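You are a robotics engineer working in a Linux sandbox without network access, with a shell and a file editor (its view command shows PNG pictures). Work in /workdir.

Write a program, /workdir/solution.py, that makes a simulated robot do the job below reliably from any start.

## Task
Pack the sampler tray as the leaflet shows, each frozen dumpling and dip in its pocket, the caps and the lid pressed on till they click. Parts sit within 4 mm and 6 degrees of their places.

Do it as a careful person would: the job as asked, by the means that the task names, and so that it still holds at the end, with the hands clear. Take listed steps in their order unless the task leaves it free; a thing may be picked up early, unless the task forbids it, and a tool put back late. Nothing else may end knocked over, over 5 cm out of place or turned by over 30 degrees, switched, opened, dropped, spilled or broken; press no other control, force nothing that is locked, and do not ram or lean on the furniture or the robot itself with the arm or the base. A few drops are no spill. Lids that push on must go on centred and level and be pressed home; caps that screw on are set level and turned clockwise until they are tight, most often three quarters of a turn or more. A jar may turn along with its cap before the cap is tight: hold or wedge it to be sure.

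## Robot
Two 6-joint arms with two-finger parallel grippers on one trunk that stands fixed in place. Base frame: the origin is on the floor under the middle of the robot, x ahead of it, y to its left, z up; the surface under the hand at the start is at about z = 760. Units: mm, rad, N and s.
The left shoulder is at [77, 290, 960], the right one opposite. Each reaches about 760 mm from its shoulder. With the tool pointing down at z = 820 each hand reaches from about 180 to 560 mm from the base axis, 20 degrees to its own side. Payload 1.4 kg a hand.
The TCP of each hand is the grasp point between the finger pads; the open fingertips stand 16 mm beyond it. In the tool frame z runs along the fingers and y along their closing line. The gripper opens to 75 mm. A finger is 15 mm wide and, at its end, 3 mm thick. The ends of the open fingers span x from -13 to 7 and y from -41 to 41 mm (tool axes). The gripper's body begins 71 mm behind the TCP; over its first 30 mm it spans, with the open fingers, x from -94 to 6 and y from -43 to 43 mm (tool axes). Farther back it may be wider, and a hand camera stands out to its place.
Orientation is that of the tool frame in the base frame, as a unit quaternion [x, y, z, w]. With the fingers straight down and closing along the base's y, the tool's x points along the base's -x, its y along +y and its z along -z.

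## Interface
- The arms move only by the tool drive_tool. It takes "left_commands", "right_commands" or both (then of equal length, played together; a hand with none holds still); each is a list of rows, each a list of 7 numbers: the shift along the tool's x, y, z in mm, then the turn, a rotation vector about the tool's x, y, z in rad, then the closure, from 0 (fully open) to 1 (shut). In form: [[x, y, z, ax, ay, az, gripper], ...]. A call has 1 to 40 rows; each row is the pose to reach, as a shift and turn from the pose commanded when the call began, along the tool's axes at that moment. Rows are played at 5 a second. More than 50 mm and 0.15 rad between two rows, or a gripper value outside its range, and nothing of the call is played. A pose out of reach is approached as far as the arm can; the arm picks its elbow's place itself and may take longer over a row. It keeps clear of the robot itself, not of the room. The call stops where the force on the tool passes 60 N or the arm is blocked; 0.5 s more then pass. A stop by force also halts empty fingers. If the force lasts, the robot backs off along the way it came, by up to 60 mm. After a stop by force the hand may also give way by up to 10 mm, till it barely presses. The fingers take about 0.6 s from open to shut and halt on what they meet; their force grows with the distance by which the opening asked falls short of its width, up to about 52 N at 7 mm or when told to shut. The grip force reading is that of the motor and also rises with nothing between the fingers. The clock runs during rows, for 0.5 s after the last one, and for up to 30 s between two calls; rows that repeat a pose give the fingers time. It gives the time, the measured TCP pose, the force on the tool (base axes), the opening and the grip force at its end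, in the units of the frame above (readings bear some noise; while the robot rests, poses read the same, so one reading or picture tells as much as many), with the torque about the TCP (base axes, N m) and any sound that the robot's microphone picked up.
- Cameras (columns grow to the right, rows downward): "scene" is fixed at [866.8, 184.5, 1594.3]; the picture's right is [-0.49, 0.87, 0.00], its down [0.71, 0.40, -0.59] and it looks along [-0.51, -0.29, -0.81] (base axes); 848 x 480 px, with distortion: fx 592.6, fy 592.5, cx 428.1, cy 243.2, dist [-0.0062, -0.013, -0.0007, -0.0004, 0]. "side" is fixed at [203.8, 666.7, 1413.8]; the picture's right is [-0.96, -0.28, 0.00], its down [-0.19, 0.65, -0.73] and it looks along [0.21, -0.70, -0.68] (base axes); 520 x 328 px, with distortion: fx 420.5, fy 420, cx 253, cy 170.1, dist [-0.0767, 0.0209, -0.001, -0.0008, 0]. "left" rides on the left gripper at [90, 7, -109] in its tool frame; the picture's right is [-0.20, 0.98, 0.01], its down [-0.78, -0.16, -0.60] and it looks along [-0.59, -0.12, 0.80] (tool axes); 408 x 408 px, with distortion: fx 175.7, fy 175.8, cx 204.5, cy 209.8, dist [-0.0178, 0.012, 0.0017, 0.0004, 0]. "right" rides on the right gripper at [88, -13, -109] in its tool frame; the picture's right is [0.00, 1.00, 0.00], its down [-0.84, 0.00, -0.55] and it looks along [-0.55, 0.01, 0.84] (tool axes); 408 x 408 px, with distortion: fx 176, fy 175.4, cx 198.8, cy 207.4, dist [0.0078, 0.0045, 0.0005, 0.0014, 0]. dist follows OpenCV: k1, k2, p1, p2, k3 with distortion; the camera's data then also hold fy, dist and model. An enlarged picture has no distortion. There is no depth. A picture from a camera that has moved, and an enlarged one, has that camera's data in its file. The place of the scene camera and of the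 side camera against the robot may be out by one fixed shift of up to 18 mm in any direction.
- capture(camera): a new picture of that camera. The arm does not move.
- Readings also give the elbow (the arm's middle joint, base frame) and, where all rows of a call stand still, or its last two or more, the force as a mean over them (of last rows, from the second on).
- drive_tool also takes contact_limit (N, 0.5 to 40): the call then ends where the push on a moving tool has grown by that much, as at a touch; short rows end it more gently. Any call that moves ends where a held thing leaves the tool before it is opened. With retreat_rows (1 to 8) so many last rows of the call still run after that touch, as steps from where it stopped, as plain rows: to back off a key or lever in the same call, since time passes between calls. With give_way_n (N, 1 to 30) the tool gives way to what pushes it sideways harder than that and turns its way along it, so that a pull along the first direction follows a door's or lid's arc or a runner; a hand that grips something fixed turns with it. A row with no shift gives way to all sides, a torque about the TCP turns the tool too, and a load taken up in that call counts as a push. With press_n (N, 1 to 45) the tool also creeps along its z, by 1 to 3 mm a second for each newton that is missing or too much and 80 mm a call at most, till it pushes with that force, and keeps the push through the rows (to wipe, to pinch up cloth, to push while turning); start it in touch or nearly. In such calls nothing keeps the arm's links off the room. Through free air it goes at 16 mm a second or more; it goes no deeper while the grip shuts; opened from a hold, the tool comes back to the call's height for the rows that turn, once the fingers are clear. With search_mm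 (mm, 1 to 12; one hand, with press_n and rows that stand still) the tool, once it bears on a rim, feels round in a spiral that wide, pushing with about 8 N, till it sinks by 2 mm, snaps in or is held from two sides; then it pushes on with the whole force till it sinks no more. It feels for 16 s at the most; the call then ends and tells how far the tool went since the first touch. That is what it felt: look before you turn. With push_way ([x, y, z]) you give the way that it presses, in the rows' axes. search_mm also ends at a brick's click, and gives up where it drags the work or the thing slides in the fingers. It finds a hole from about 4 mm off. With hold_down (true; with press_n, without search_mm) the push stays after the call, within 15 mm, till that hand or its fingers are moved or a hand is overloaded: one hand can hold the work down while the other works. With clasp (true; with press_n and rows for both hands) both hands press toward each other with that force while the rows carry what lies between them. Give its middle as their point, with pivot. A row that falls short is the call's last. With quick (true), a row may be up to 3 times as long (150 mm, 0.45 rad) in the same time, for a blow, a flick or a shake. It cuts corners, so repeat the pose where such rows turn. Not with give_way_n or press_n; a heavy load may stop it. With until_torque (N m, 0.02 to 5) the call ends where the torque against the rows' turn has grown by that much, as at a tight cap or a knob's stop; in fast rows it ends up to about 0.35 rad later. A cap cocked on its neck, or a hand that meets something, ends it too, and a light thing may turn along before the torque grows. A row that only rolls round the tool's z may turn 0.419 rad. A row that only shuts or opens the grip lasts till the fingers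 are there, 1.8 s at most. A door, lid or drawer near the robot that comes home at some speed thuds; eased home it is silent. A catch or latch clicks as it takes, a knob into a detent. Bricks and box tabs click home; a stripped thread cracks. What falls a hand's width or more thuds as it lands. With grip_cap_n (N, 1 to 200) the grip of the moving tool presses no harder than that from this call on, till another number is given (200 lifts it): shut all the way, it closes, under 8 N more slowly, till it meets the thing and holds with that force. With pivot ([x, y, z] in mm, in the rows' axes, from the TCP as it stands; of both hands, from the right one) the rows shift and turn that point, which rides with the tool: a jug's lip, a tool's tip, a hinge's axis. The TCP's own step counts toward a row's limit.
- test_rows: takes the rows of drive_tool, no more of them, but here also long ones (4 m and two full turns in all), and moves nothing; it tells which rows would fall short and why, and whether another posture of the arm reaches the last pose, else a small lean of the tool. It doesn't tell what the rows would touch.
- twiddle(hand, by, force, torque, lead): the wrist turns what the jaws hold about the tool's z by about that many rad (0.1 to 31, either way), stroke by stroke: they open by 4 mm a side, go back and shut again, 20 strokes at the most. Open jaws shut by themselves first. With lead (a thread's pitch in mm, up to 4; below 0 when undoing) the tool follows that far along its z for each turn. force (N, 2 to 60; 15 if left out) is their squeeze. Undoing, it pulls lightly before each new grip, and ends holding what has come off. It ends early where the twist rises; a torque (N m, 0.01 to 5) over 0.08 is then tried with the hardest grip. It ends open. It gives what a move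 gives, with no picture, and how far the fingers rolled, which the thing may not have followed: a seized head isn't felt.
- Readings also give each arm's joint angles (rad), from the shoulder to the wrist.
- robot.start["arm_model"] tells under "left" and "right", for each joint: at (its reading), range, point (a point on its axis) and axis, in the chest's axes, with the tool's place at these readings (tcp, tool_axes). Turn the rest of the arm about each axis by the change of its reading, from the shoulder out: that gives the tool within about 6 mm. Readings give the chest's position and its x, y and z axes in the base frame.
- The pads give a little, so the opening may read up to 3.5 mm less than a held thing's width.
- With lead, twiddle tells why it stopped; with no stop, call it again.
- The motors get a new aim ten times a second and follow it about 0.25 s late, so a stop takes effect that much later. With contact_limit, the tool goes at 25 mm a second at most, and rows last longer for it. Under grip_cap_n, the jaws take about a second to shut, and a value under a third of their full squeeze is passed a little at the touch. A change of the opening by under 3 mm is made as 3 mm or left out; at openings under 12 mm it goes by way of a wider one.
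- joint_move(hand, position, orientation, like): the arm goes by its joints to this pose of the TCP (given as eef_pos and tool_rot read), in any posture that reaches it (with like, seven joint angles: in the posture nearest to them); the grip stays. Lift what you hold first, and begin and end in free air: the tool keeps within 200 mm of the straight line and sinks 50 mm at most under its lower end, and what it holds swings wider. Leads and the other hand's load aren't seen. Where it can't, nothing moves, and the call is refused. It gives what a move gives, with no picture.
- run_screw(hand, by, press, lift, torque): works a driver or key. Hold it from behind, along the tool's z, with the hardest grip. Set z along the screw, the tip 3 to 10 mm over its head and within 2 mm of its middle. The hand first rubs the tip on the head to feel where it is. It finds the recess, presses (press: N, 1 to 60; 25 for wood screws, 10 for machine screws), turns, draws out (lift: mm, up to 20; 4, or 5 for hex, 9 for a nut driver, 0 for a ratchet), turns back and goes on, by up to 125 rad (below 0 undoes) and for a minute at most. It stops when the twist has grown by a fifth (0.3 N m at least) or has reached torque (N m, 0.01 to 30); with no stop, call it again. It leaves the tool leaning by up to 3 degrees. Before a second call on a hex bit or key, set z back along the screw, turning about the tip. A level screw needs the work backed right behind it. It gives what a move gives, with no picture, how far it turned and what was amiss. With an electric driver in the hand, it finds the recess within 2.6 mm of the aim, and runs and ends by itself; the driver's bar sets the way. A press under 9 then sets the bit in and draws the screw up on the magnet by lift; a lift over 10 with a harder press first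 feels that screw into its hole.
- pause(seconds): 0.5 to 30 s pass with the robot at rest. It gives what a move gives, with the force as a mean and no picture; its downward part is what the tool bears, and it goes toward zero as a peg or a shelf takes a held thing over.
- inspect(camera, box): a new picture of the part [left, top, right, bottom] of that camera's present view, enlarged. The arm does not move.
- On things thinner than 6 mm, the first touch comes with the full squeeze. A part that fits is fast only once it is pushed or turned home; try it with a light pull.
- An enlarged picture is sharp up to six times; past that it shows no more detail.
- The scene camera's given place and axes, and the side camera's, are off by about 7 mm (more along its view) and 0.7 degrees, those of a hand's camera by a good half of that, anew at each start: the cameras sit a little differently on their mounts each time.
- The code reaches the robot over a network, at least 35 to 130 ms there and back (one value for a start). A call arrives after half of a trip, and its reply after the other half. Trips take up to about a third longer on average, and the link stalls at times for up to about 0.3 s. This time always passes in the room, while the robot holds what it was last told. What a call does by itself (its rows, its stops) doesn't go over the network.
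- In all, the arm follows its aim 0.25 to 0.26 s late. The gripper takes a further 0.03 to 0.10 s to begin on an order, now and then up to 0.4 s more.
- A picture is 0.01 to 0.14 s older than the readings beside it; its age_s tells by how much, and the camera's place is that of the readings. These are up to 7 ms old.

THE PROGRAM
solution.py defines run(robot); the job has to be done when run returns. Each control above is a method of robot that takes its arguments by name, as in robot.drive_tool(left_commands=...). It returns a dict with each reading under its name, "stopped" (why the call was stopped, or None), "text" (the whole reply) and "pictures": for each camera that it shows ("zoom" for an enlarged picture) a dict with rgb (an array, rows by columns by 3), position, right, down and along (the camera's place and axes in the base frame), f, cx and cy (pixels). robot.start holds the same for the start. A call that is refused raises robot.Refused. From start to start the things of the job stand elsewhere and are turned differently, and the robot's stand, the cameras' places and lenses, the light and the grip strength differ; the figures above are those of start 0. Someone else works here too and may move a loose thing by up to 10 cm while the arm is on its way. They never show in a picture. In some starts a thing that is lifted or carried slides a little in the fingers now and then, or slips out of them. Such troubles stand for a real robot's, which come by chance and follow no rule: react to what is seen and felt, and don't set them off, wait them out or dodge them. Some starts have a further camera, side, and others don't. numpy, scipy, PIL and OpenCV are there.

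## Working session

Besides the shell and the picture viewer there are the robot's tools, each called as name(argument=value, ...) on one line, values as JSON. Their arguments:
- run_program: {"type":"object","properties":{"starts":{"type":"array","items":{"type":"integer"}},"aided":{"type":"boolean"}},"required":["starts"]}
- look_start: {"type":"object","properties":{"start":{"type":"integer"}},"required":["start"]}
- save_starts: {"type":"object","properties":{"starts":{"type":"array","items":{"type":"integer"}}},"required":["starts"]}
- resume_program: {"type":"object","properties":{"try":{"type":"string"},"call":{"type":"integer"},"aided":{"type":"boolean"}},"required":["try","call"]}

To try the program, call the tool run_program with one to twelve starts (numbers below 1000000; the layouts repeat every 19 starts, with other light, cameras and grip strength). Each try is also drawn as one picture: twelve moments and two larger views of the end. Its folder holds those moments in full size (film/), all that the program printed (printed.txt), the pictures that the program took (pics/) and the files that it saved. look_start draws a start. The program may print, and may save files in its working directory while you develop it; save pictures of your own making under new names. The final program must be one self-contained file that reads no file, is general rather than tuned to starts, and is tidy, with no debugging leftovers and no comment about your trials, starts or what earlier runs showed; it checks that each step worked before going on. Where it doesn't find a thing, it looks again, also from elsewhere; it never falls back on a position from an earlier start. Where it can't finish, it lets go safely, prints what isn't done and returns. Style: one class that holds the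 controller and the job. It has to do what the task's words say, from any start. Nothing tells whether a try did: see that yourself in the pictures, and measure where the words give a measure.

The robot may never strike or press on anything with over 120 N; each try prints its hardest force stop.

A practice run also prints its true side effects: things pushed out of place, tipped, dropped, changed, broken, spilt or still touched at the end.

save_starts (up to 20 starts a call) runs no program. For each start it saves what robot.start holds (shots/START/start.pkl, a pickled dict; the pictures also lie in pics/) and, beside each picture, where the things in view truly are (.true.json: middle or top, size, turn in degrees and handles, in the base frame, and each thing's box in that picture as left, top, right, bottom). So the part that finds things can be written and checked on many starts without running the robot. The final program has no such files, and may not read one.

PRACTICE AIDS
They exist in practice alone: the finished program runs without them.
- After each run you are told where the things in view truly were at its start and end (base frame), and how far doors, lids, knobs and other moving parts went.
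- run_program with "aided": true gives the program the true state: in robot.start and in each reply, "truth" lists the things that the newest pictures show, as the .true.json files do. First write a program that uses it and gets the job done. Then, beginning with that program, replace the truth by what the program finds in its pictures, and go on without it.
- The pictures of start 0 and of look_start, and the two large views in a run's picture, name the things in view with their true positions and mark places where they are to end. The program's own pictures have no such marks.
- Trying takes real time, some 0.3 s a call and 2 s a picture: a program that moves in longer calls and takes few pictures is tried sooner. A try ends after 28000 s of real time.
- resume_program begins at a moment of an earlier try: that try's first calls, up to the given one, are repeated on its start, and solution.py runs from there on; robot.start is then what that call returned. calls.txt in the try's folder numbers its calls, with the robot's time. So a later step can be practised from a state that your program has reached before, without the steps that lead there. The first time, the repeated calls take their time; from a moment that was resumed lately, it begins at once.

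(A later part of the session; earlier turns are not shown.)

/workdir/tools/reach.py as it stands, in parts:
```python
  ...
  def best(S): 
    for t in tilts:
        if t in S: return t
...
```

View /workdir/view/end046_0.png

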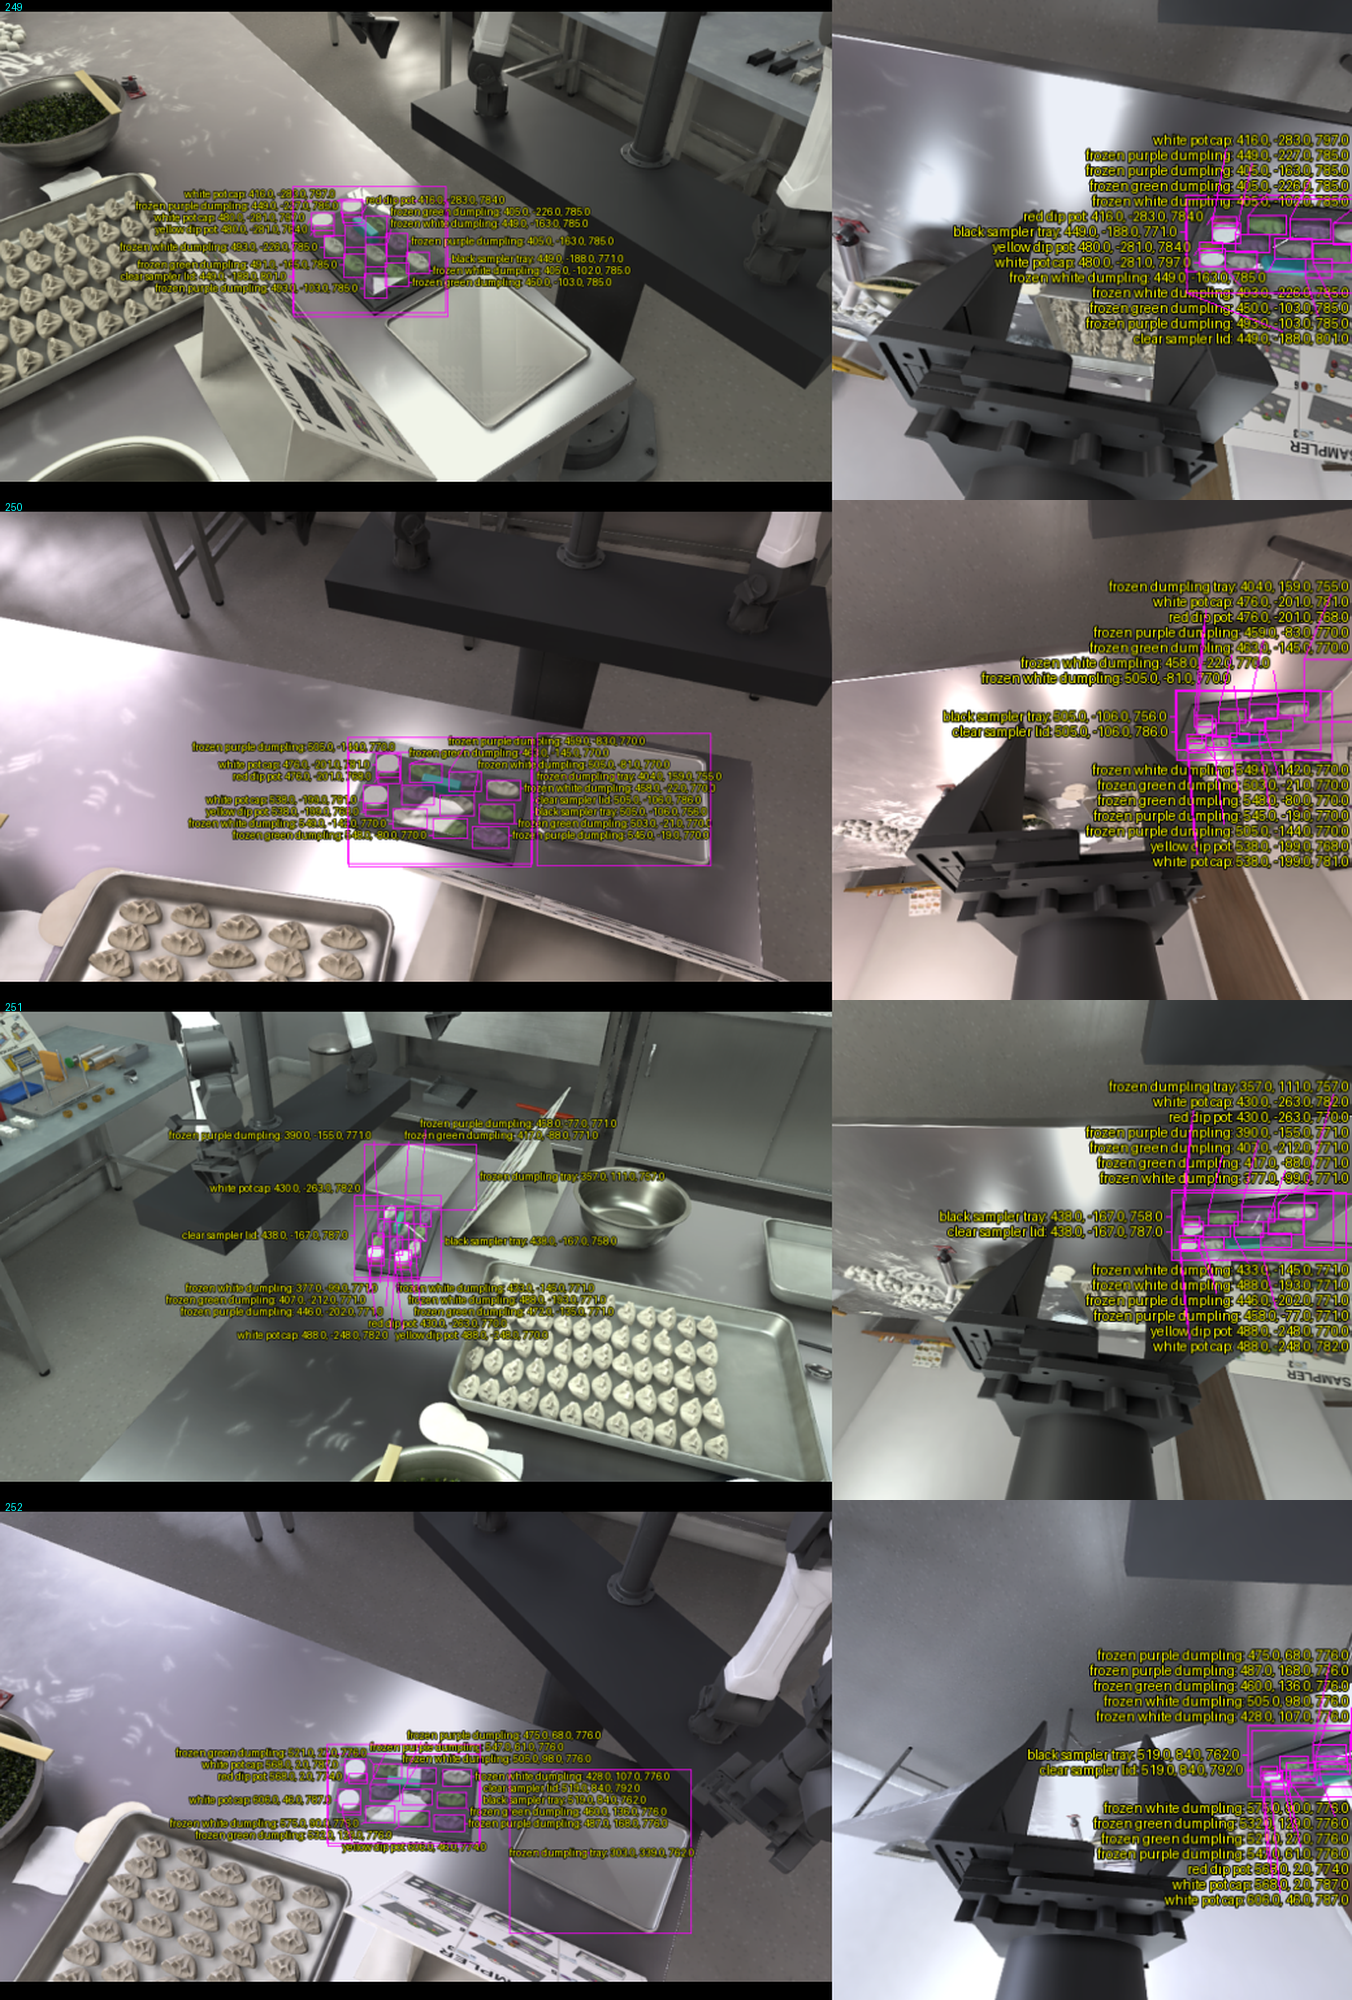

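View /workdir/view/end046_1.png

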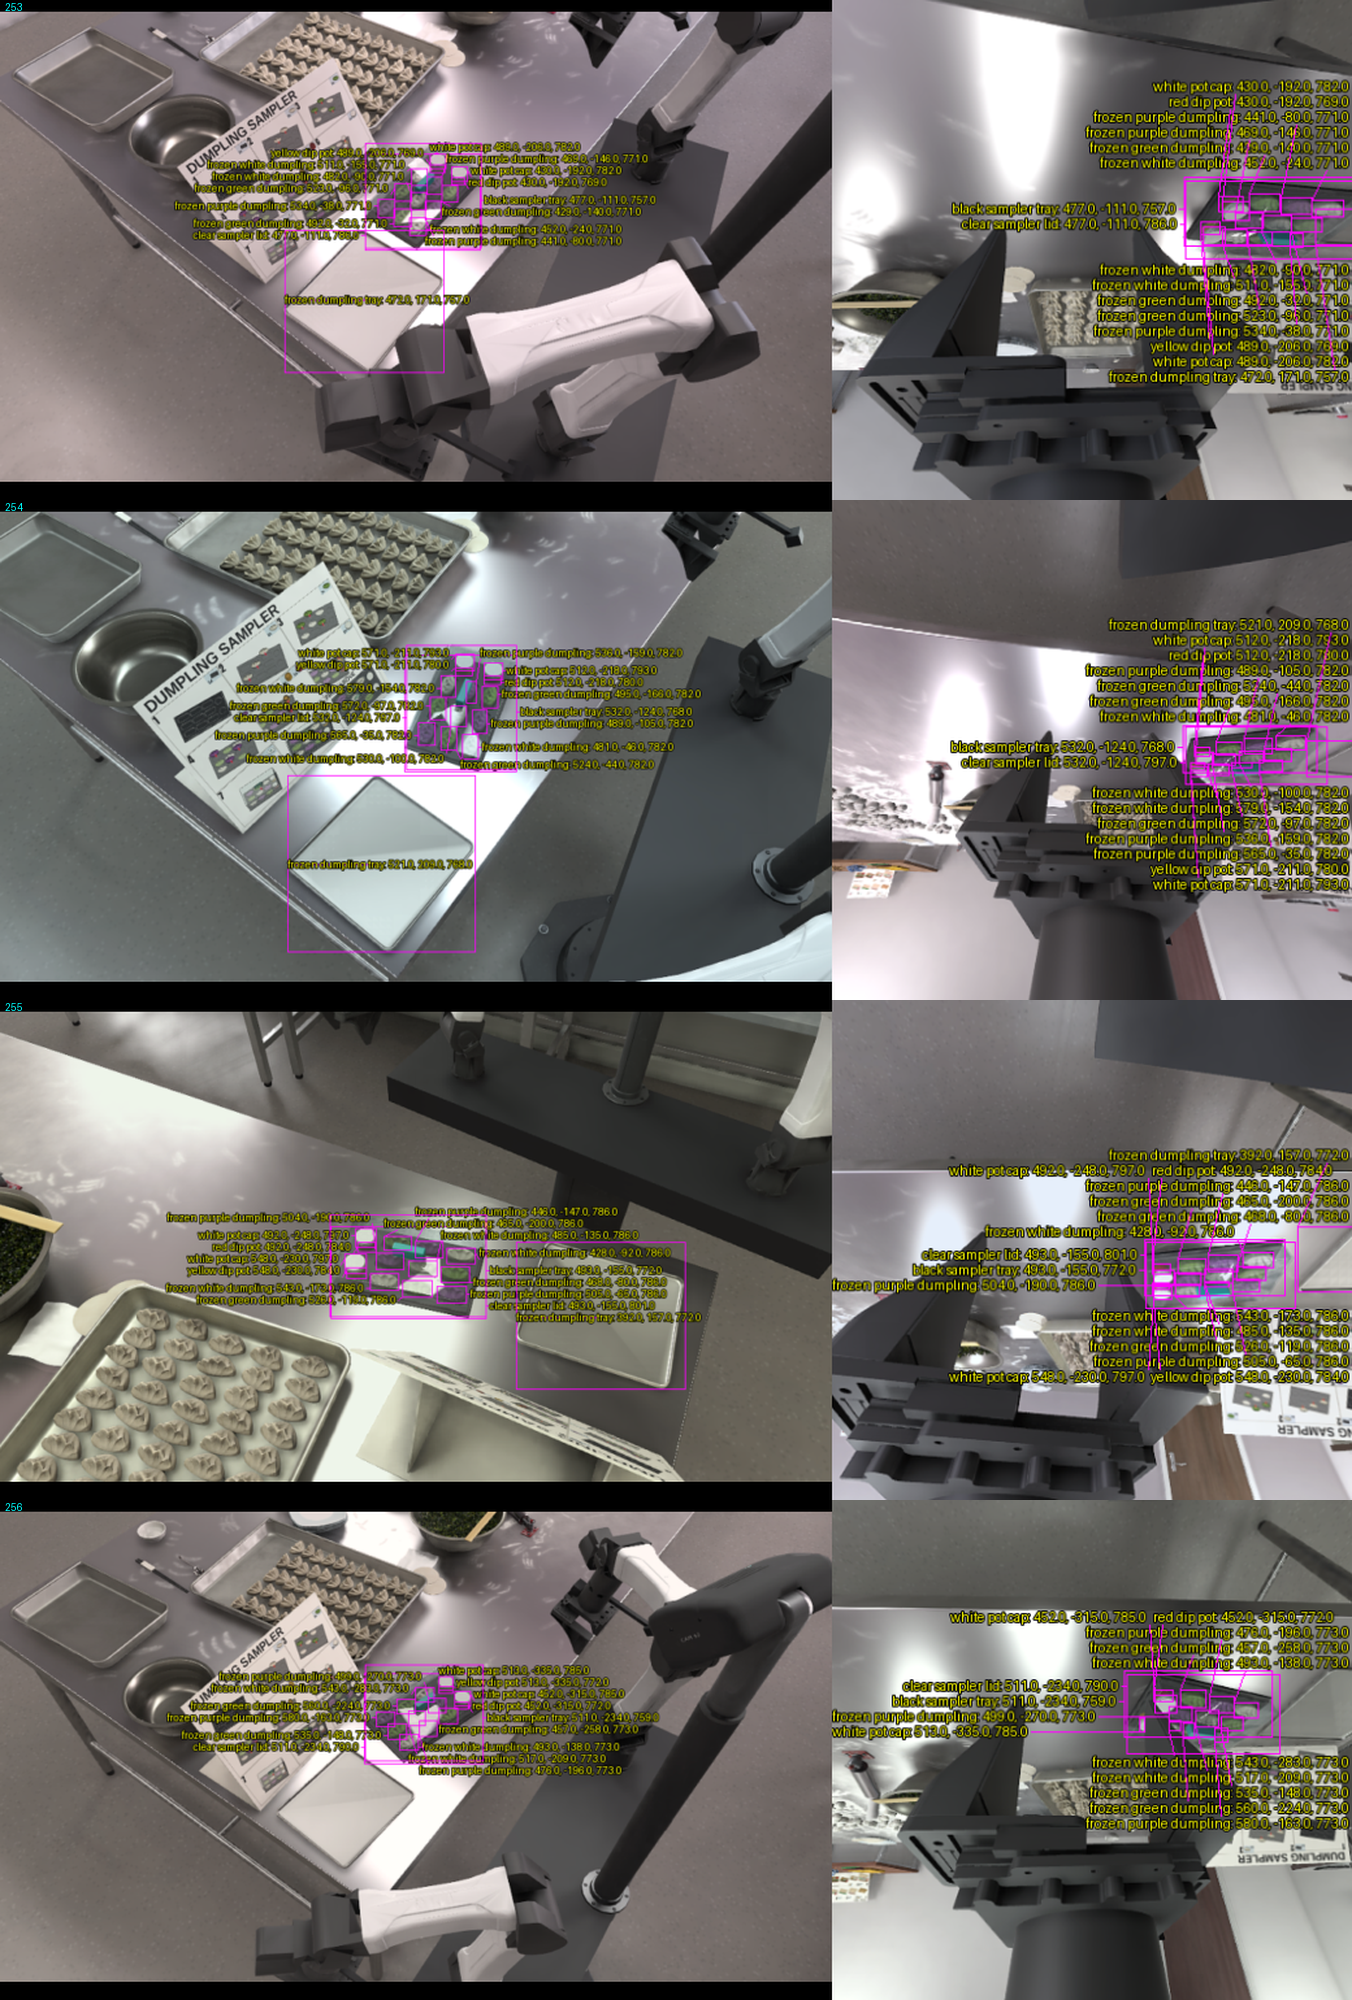

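View /workdir/view/end046_2.png

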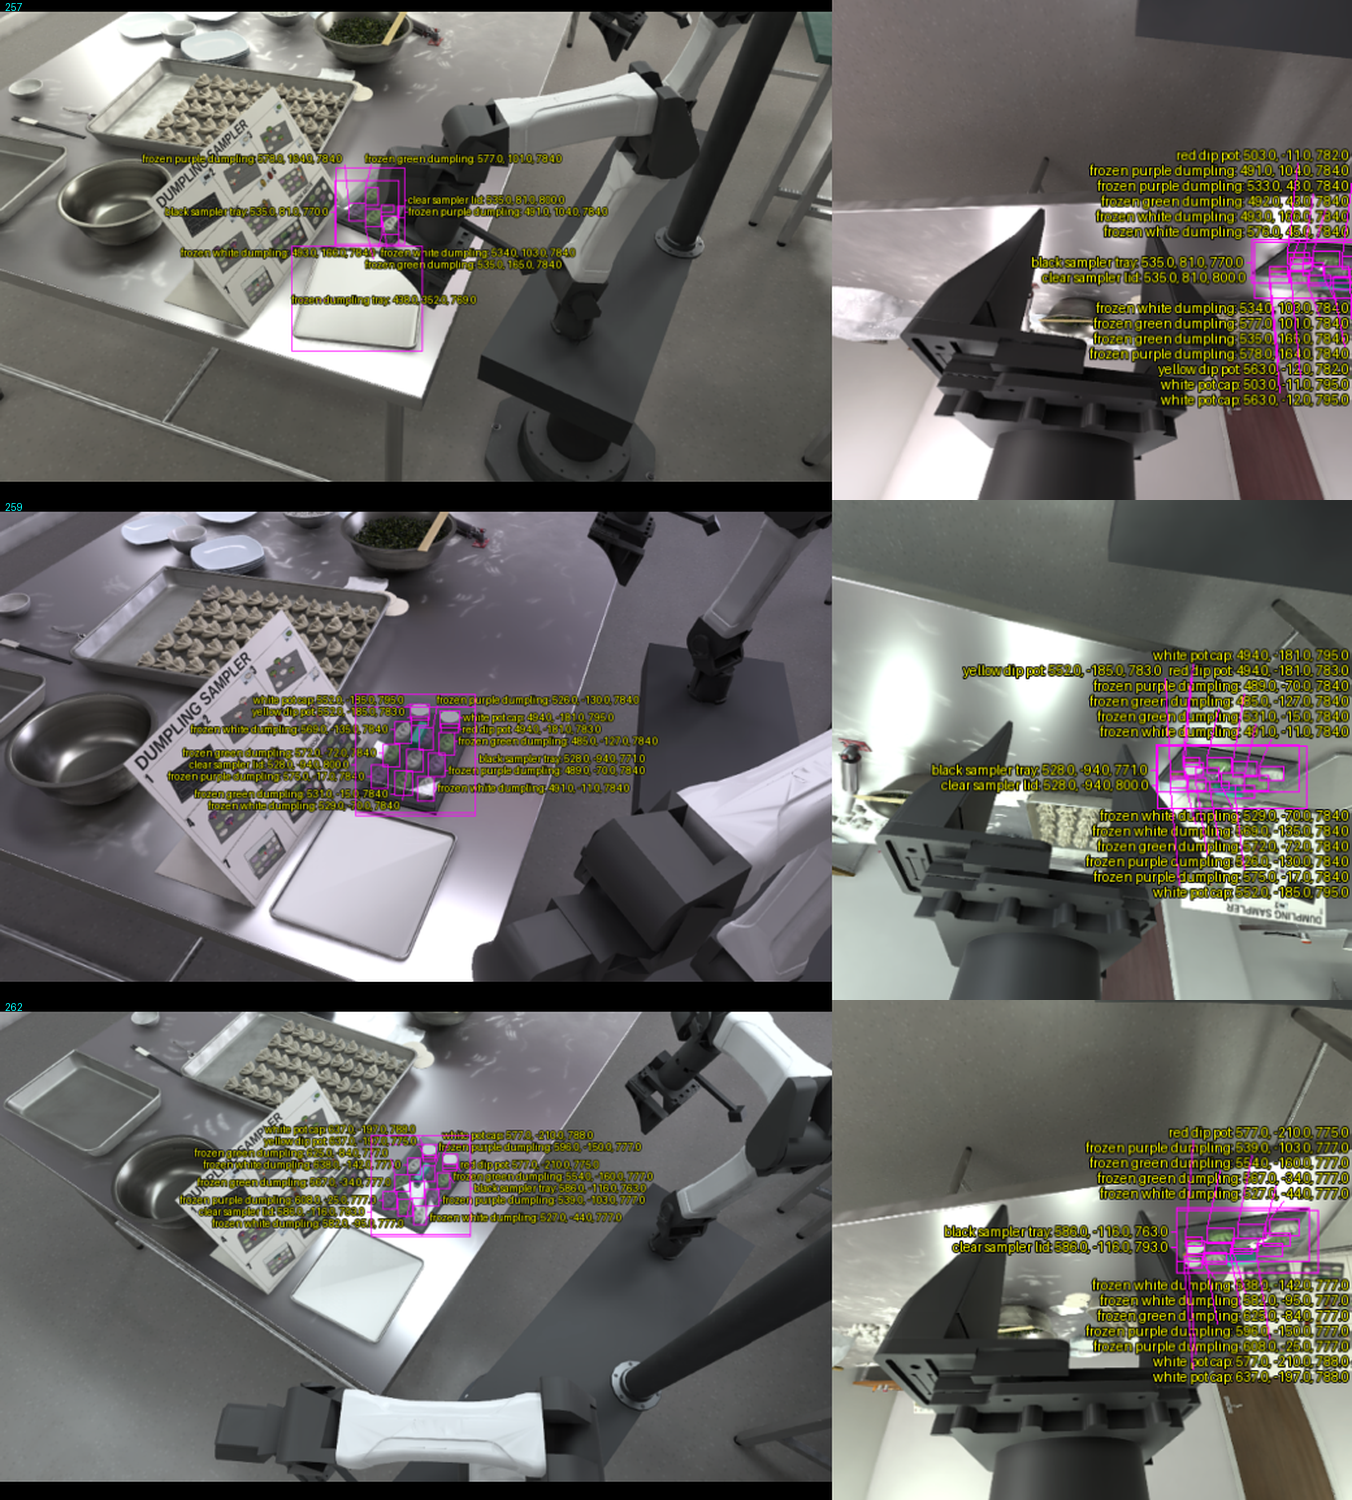

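```bash
cd /workdir; python - <<'EOF'
import numpy as np
L=np.array([(x,y) for y in (43.9,0,-43.9) for x in (-85.05,-23.58,37.89)]+[(93.55,31.2),(93.55,-31.2)])
D="""249;449 -188;405 -102;449 -163;493 -226;405 -226;450 -103;491 -165;449 -227;405 -163;493 -103;416 -283;480 -281
250;505 -106;458 -22;505 -81;549 -142;463 -145;503 -21;548 -80;459 -83;545 -19;505 -144;476 -201;538 -199
251;438 -167;377 -99;433 -145;488 -193;407 -212;417 -88;472 -135;390 -155;446 -202;458 -77;430 -263;488 -248
252;519 84;505 98;428 107;575 90;460 136;532 129;521 27;475 68;487 168;547 61;568 2;606 46
253;477 -111;452 -24;482 -90;511 -155;429 -140;492 -32;523 -96;441 -80;469 -146;534 -38;430 -192;489 -206
254;532 -124;481 -46;530 -100;579 -154;524 -44;495 -166;572 -97;489 -105;536 -159;565 -35;512 -218;571 -211
255;493 -155;428 -92;543 -173;485 -135;465 -200;468 -80;526 -119;446 -147;504 -190;505 -65;492 -248;548 -230
256;511 -234;493 -138;543 -283;517 -209;457 -258;535 -148;560 -224;476 -196;499 -270;580 -163;452 -315;513 -335
257;535 81;493 166;576 45;534 103;492 43;577 101;535 165;491 104;533 43;578 164;503 -11;563 -12
259;528 -94;491 -11;529 -70;569 -135;485 -127;531 -15;572 -72;489 -70;526 -130;575 -17;494 -181;552 -185
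262;586 -116;527 -44;638 -142;582 -95;554 -160;567 -34;625 -84;539 -103;596 -150;608 -25;577 -210;637 -197
265;399 -150;445 -181;349 -73;397 -126;391 -70;439 -120;364 -193;432 -63;402 -185;357 -134;380 -243;439 -236"""
for line in D.split('\n'):
    n,*g=line.split(';');g=np.array([x.split() for x in g],float);P=g[1:]-g[0];best=None
    for a in np.radians(np.arange(-180,180,.1)):
        B=P@np.array([[np.cos(a),-np.sin(a)],[np.sin(a),np.cos(a)]])
        i=np.linalg.norm(B[:,None]-L,axis=2).argmin(1);A=L[i];s=(A*B).sum()/(A*A).sum();e=np.linalg.norm(B-s*A,axis=1)
        if best is None or (e**2).sum()<best[0]: best=((e**2).sum(),np.degrees(a),s,e,i)
    plan=['?']*11
    for k,c in zip(best[4],'wwwgggpppRY'):plan[k]=c
    print(n,'yaw %.1f scale %.3f worst %.1f mm'%(best[1],best[2],best[3].max()),''.join(plan))
EOF
cat runs/046*/printed.txt runs/055*/printed.txt | sed 's/white\|green\|purple/X/' | sort | uniq -c | sort -rn; echo; grep -l "has to be repeated" runs/046*/printed.txt runs/055*/printed.txt | wc -l; cmp solution.py dev/final_046.py && echo final in place
```

```text
249 yaw -90.3 scale 1.004 worst 2.3 mm pgwgwpwpgYR
250 yaw -88.3 scale 1.003 worst 1.5 mm pgwgwpwpgYR
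251 yaw -75.8 scale 0.963 worst 1.6 mm pgwgwpwpgYR
252 yaw -41.5 scale 0.956 worst 3.1 mm pgwgwpwpgYR
253 yaw -101.2 scale 0.957 worst 1.6 mm pgwgwpwpgYR
254 yaw -83.7 scale 0.969 worst 2.5 mm pgwgwpwpgYR
255 yaw -71.4 scale 0.942 worst 2.7 mm pgwgwpwpgYR
256 yaw -106.9 scale 1.026 worst 2.9 mm pgwgwpwpgYR
257 yaw -90.7 scale 0.981 worst 2.9 mm pgwgwpwpgYR
259 yaw -93.3 scale 0.949 worst 3.1 mm pgwgwpwpgYR
262 yaw -76.9 scale 0.973 worst 2.6 mm pgwgwpwpgYR
265 yaw -83.4 scale 0.959 worst 3.4 mm pgwgwpwpgYR
     24 The tray is packed; caps and lid have clicked.
     17 The step for a X dumpling has to be repeated.
     11 A X dumpling doesn't sit well enough in its place.
      4 A X dumpling isn't where it was last seen.
      3 The step for a teal lid has to be repeated.
      3 The step for a X cap has to be repeated.
      2 A X cap isn't where it was last seen.
      1 The fingers didn't close squarely on a X dumpling.
      1 A teal lid slipped out of the fingers.
      1 A move fell short: stopped in row 6 (right hand): the held thing left the tool; the commanded pose is now the measured one
      1 A move fell short: stopped in row 6 (left hand): the held thing left the tool; the commanded pose is now the measured one
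      1 A X dumpling slipped out of the fingers.
      1 A X cap doesn't sit well enough in its place.

15
final in place
```

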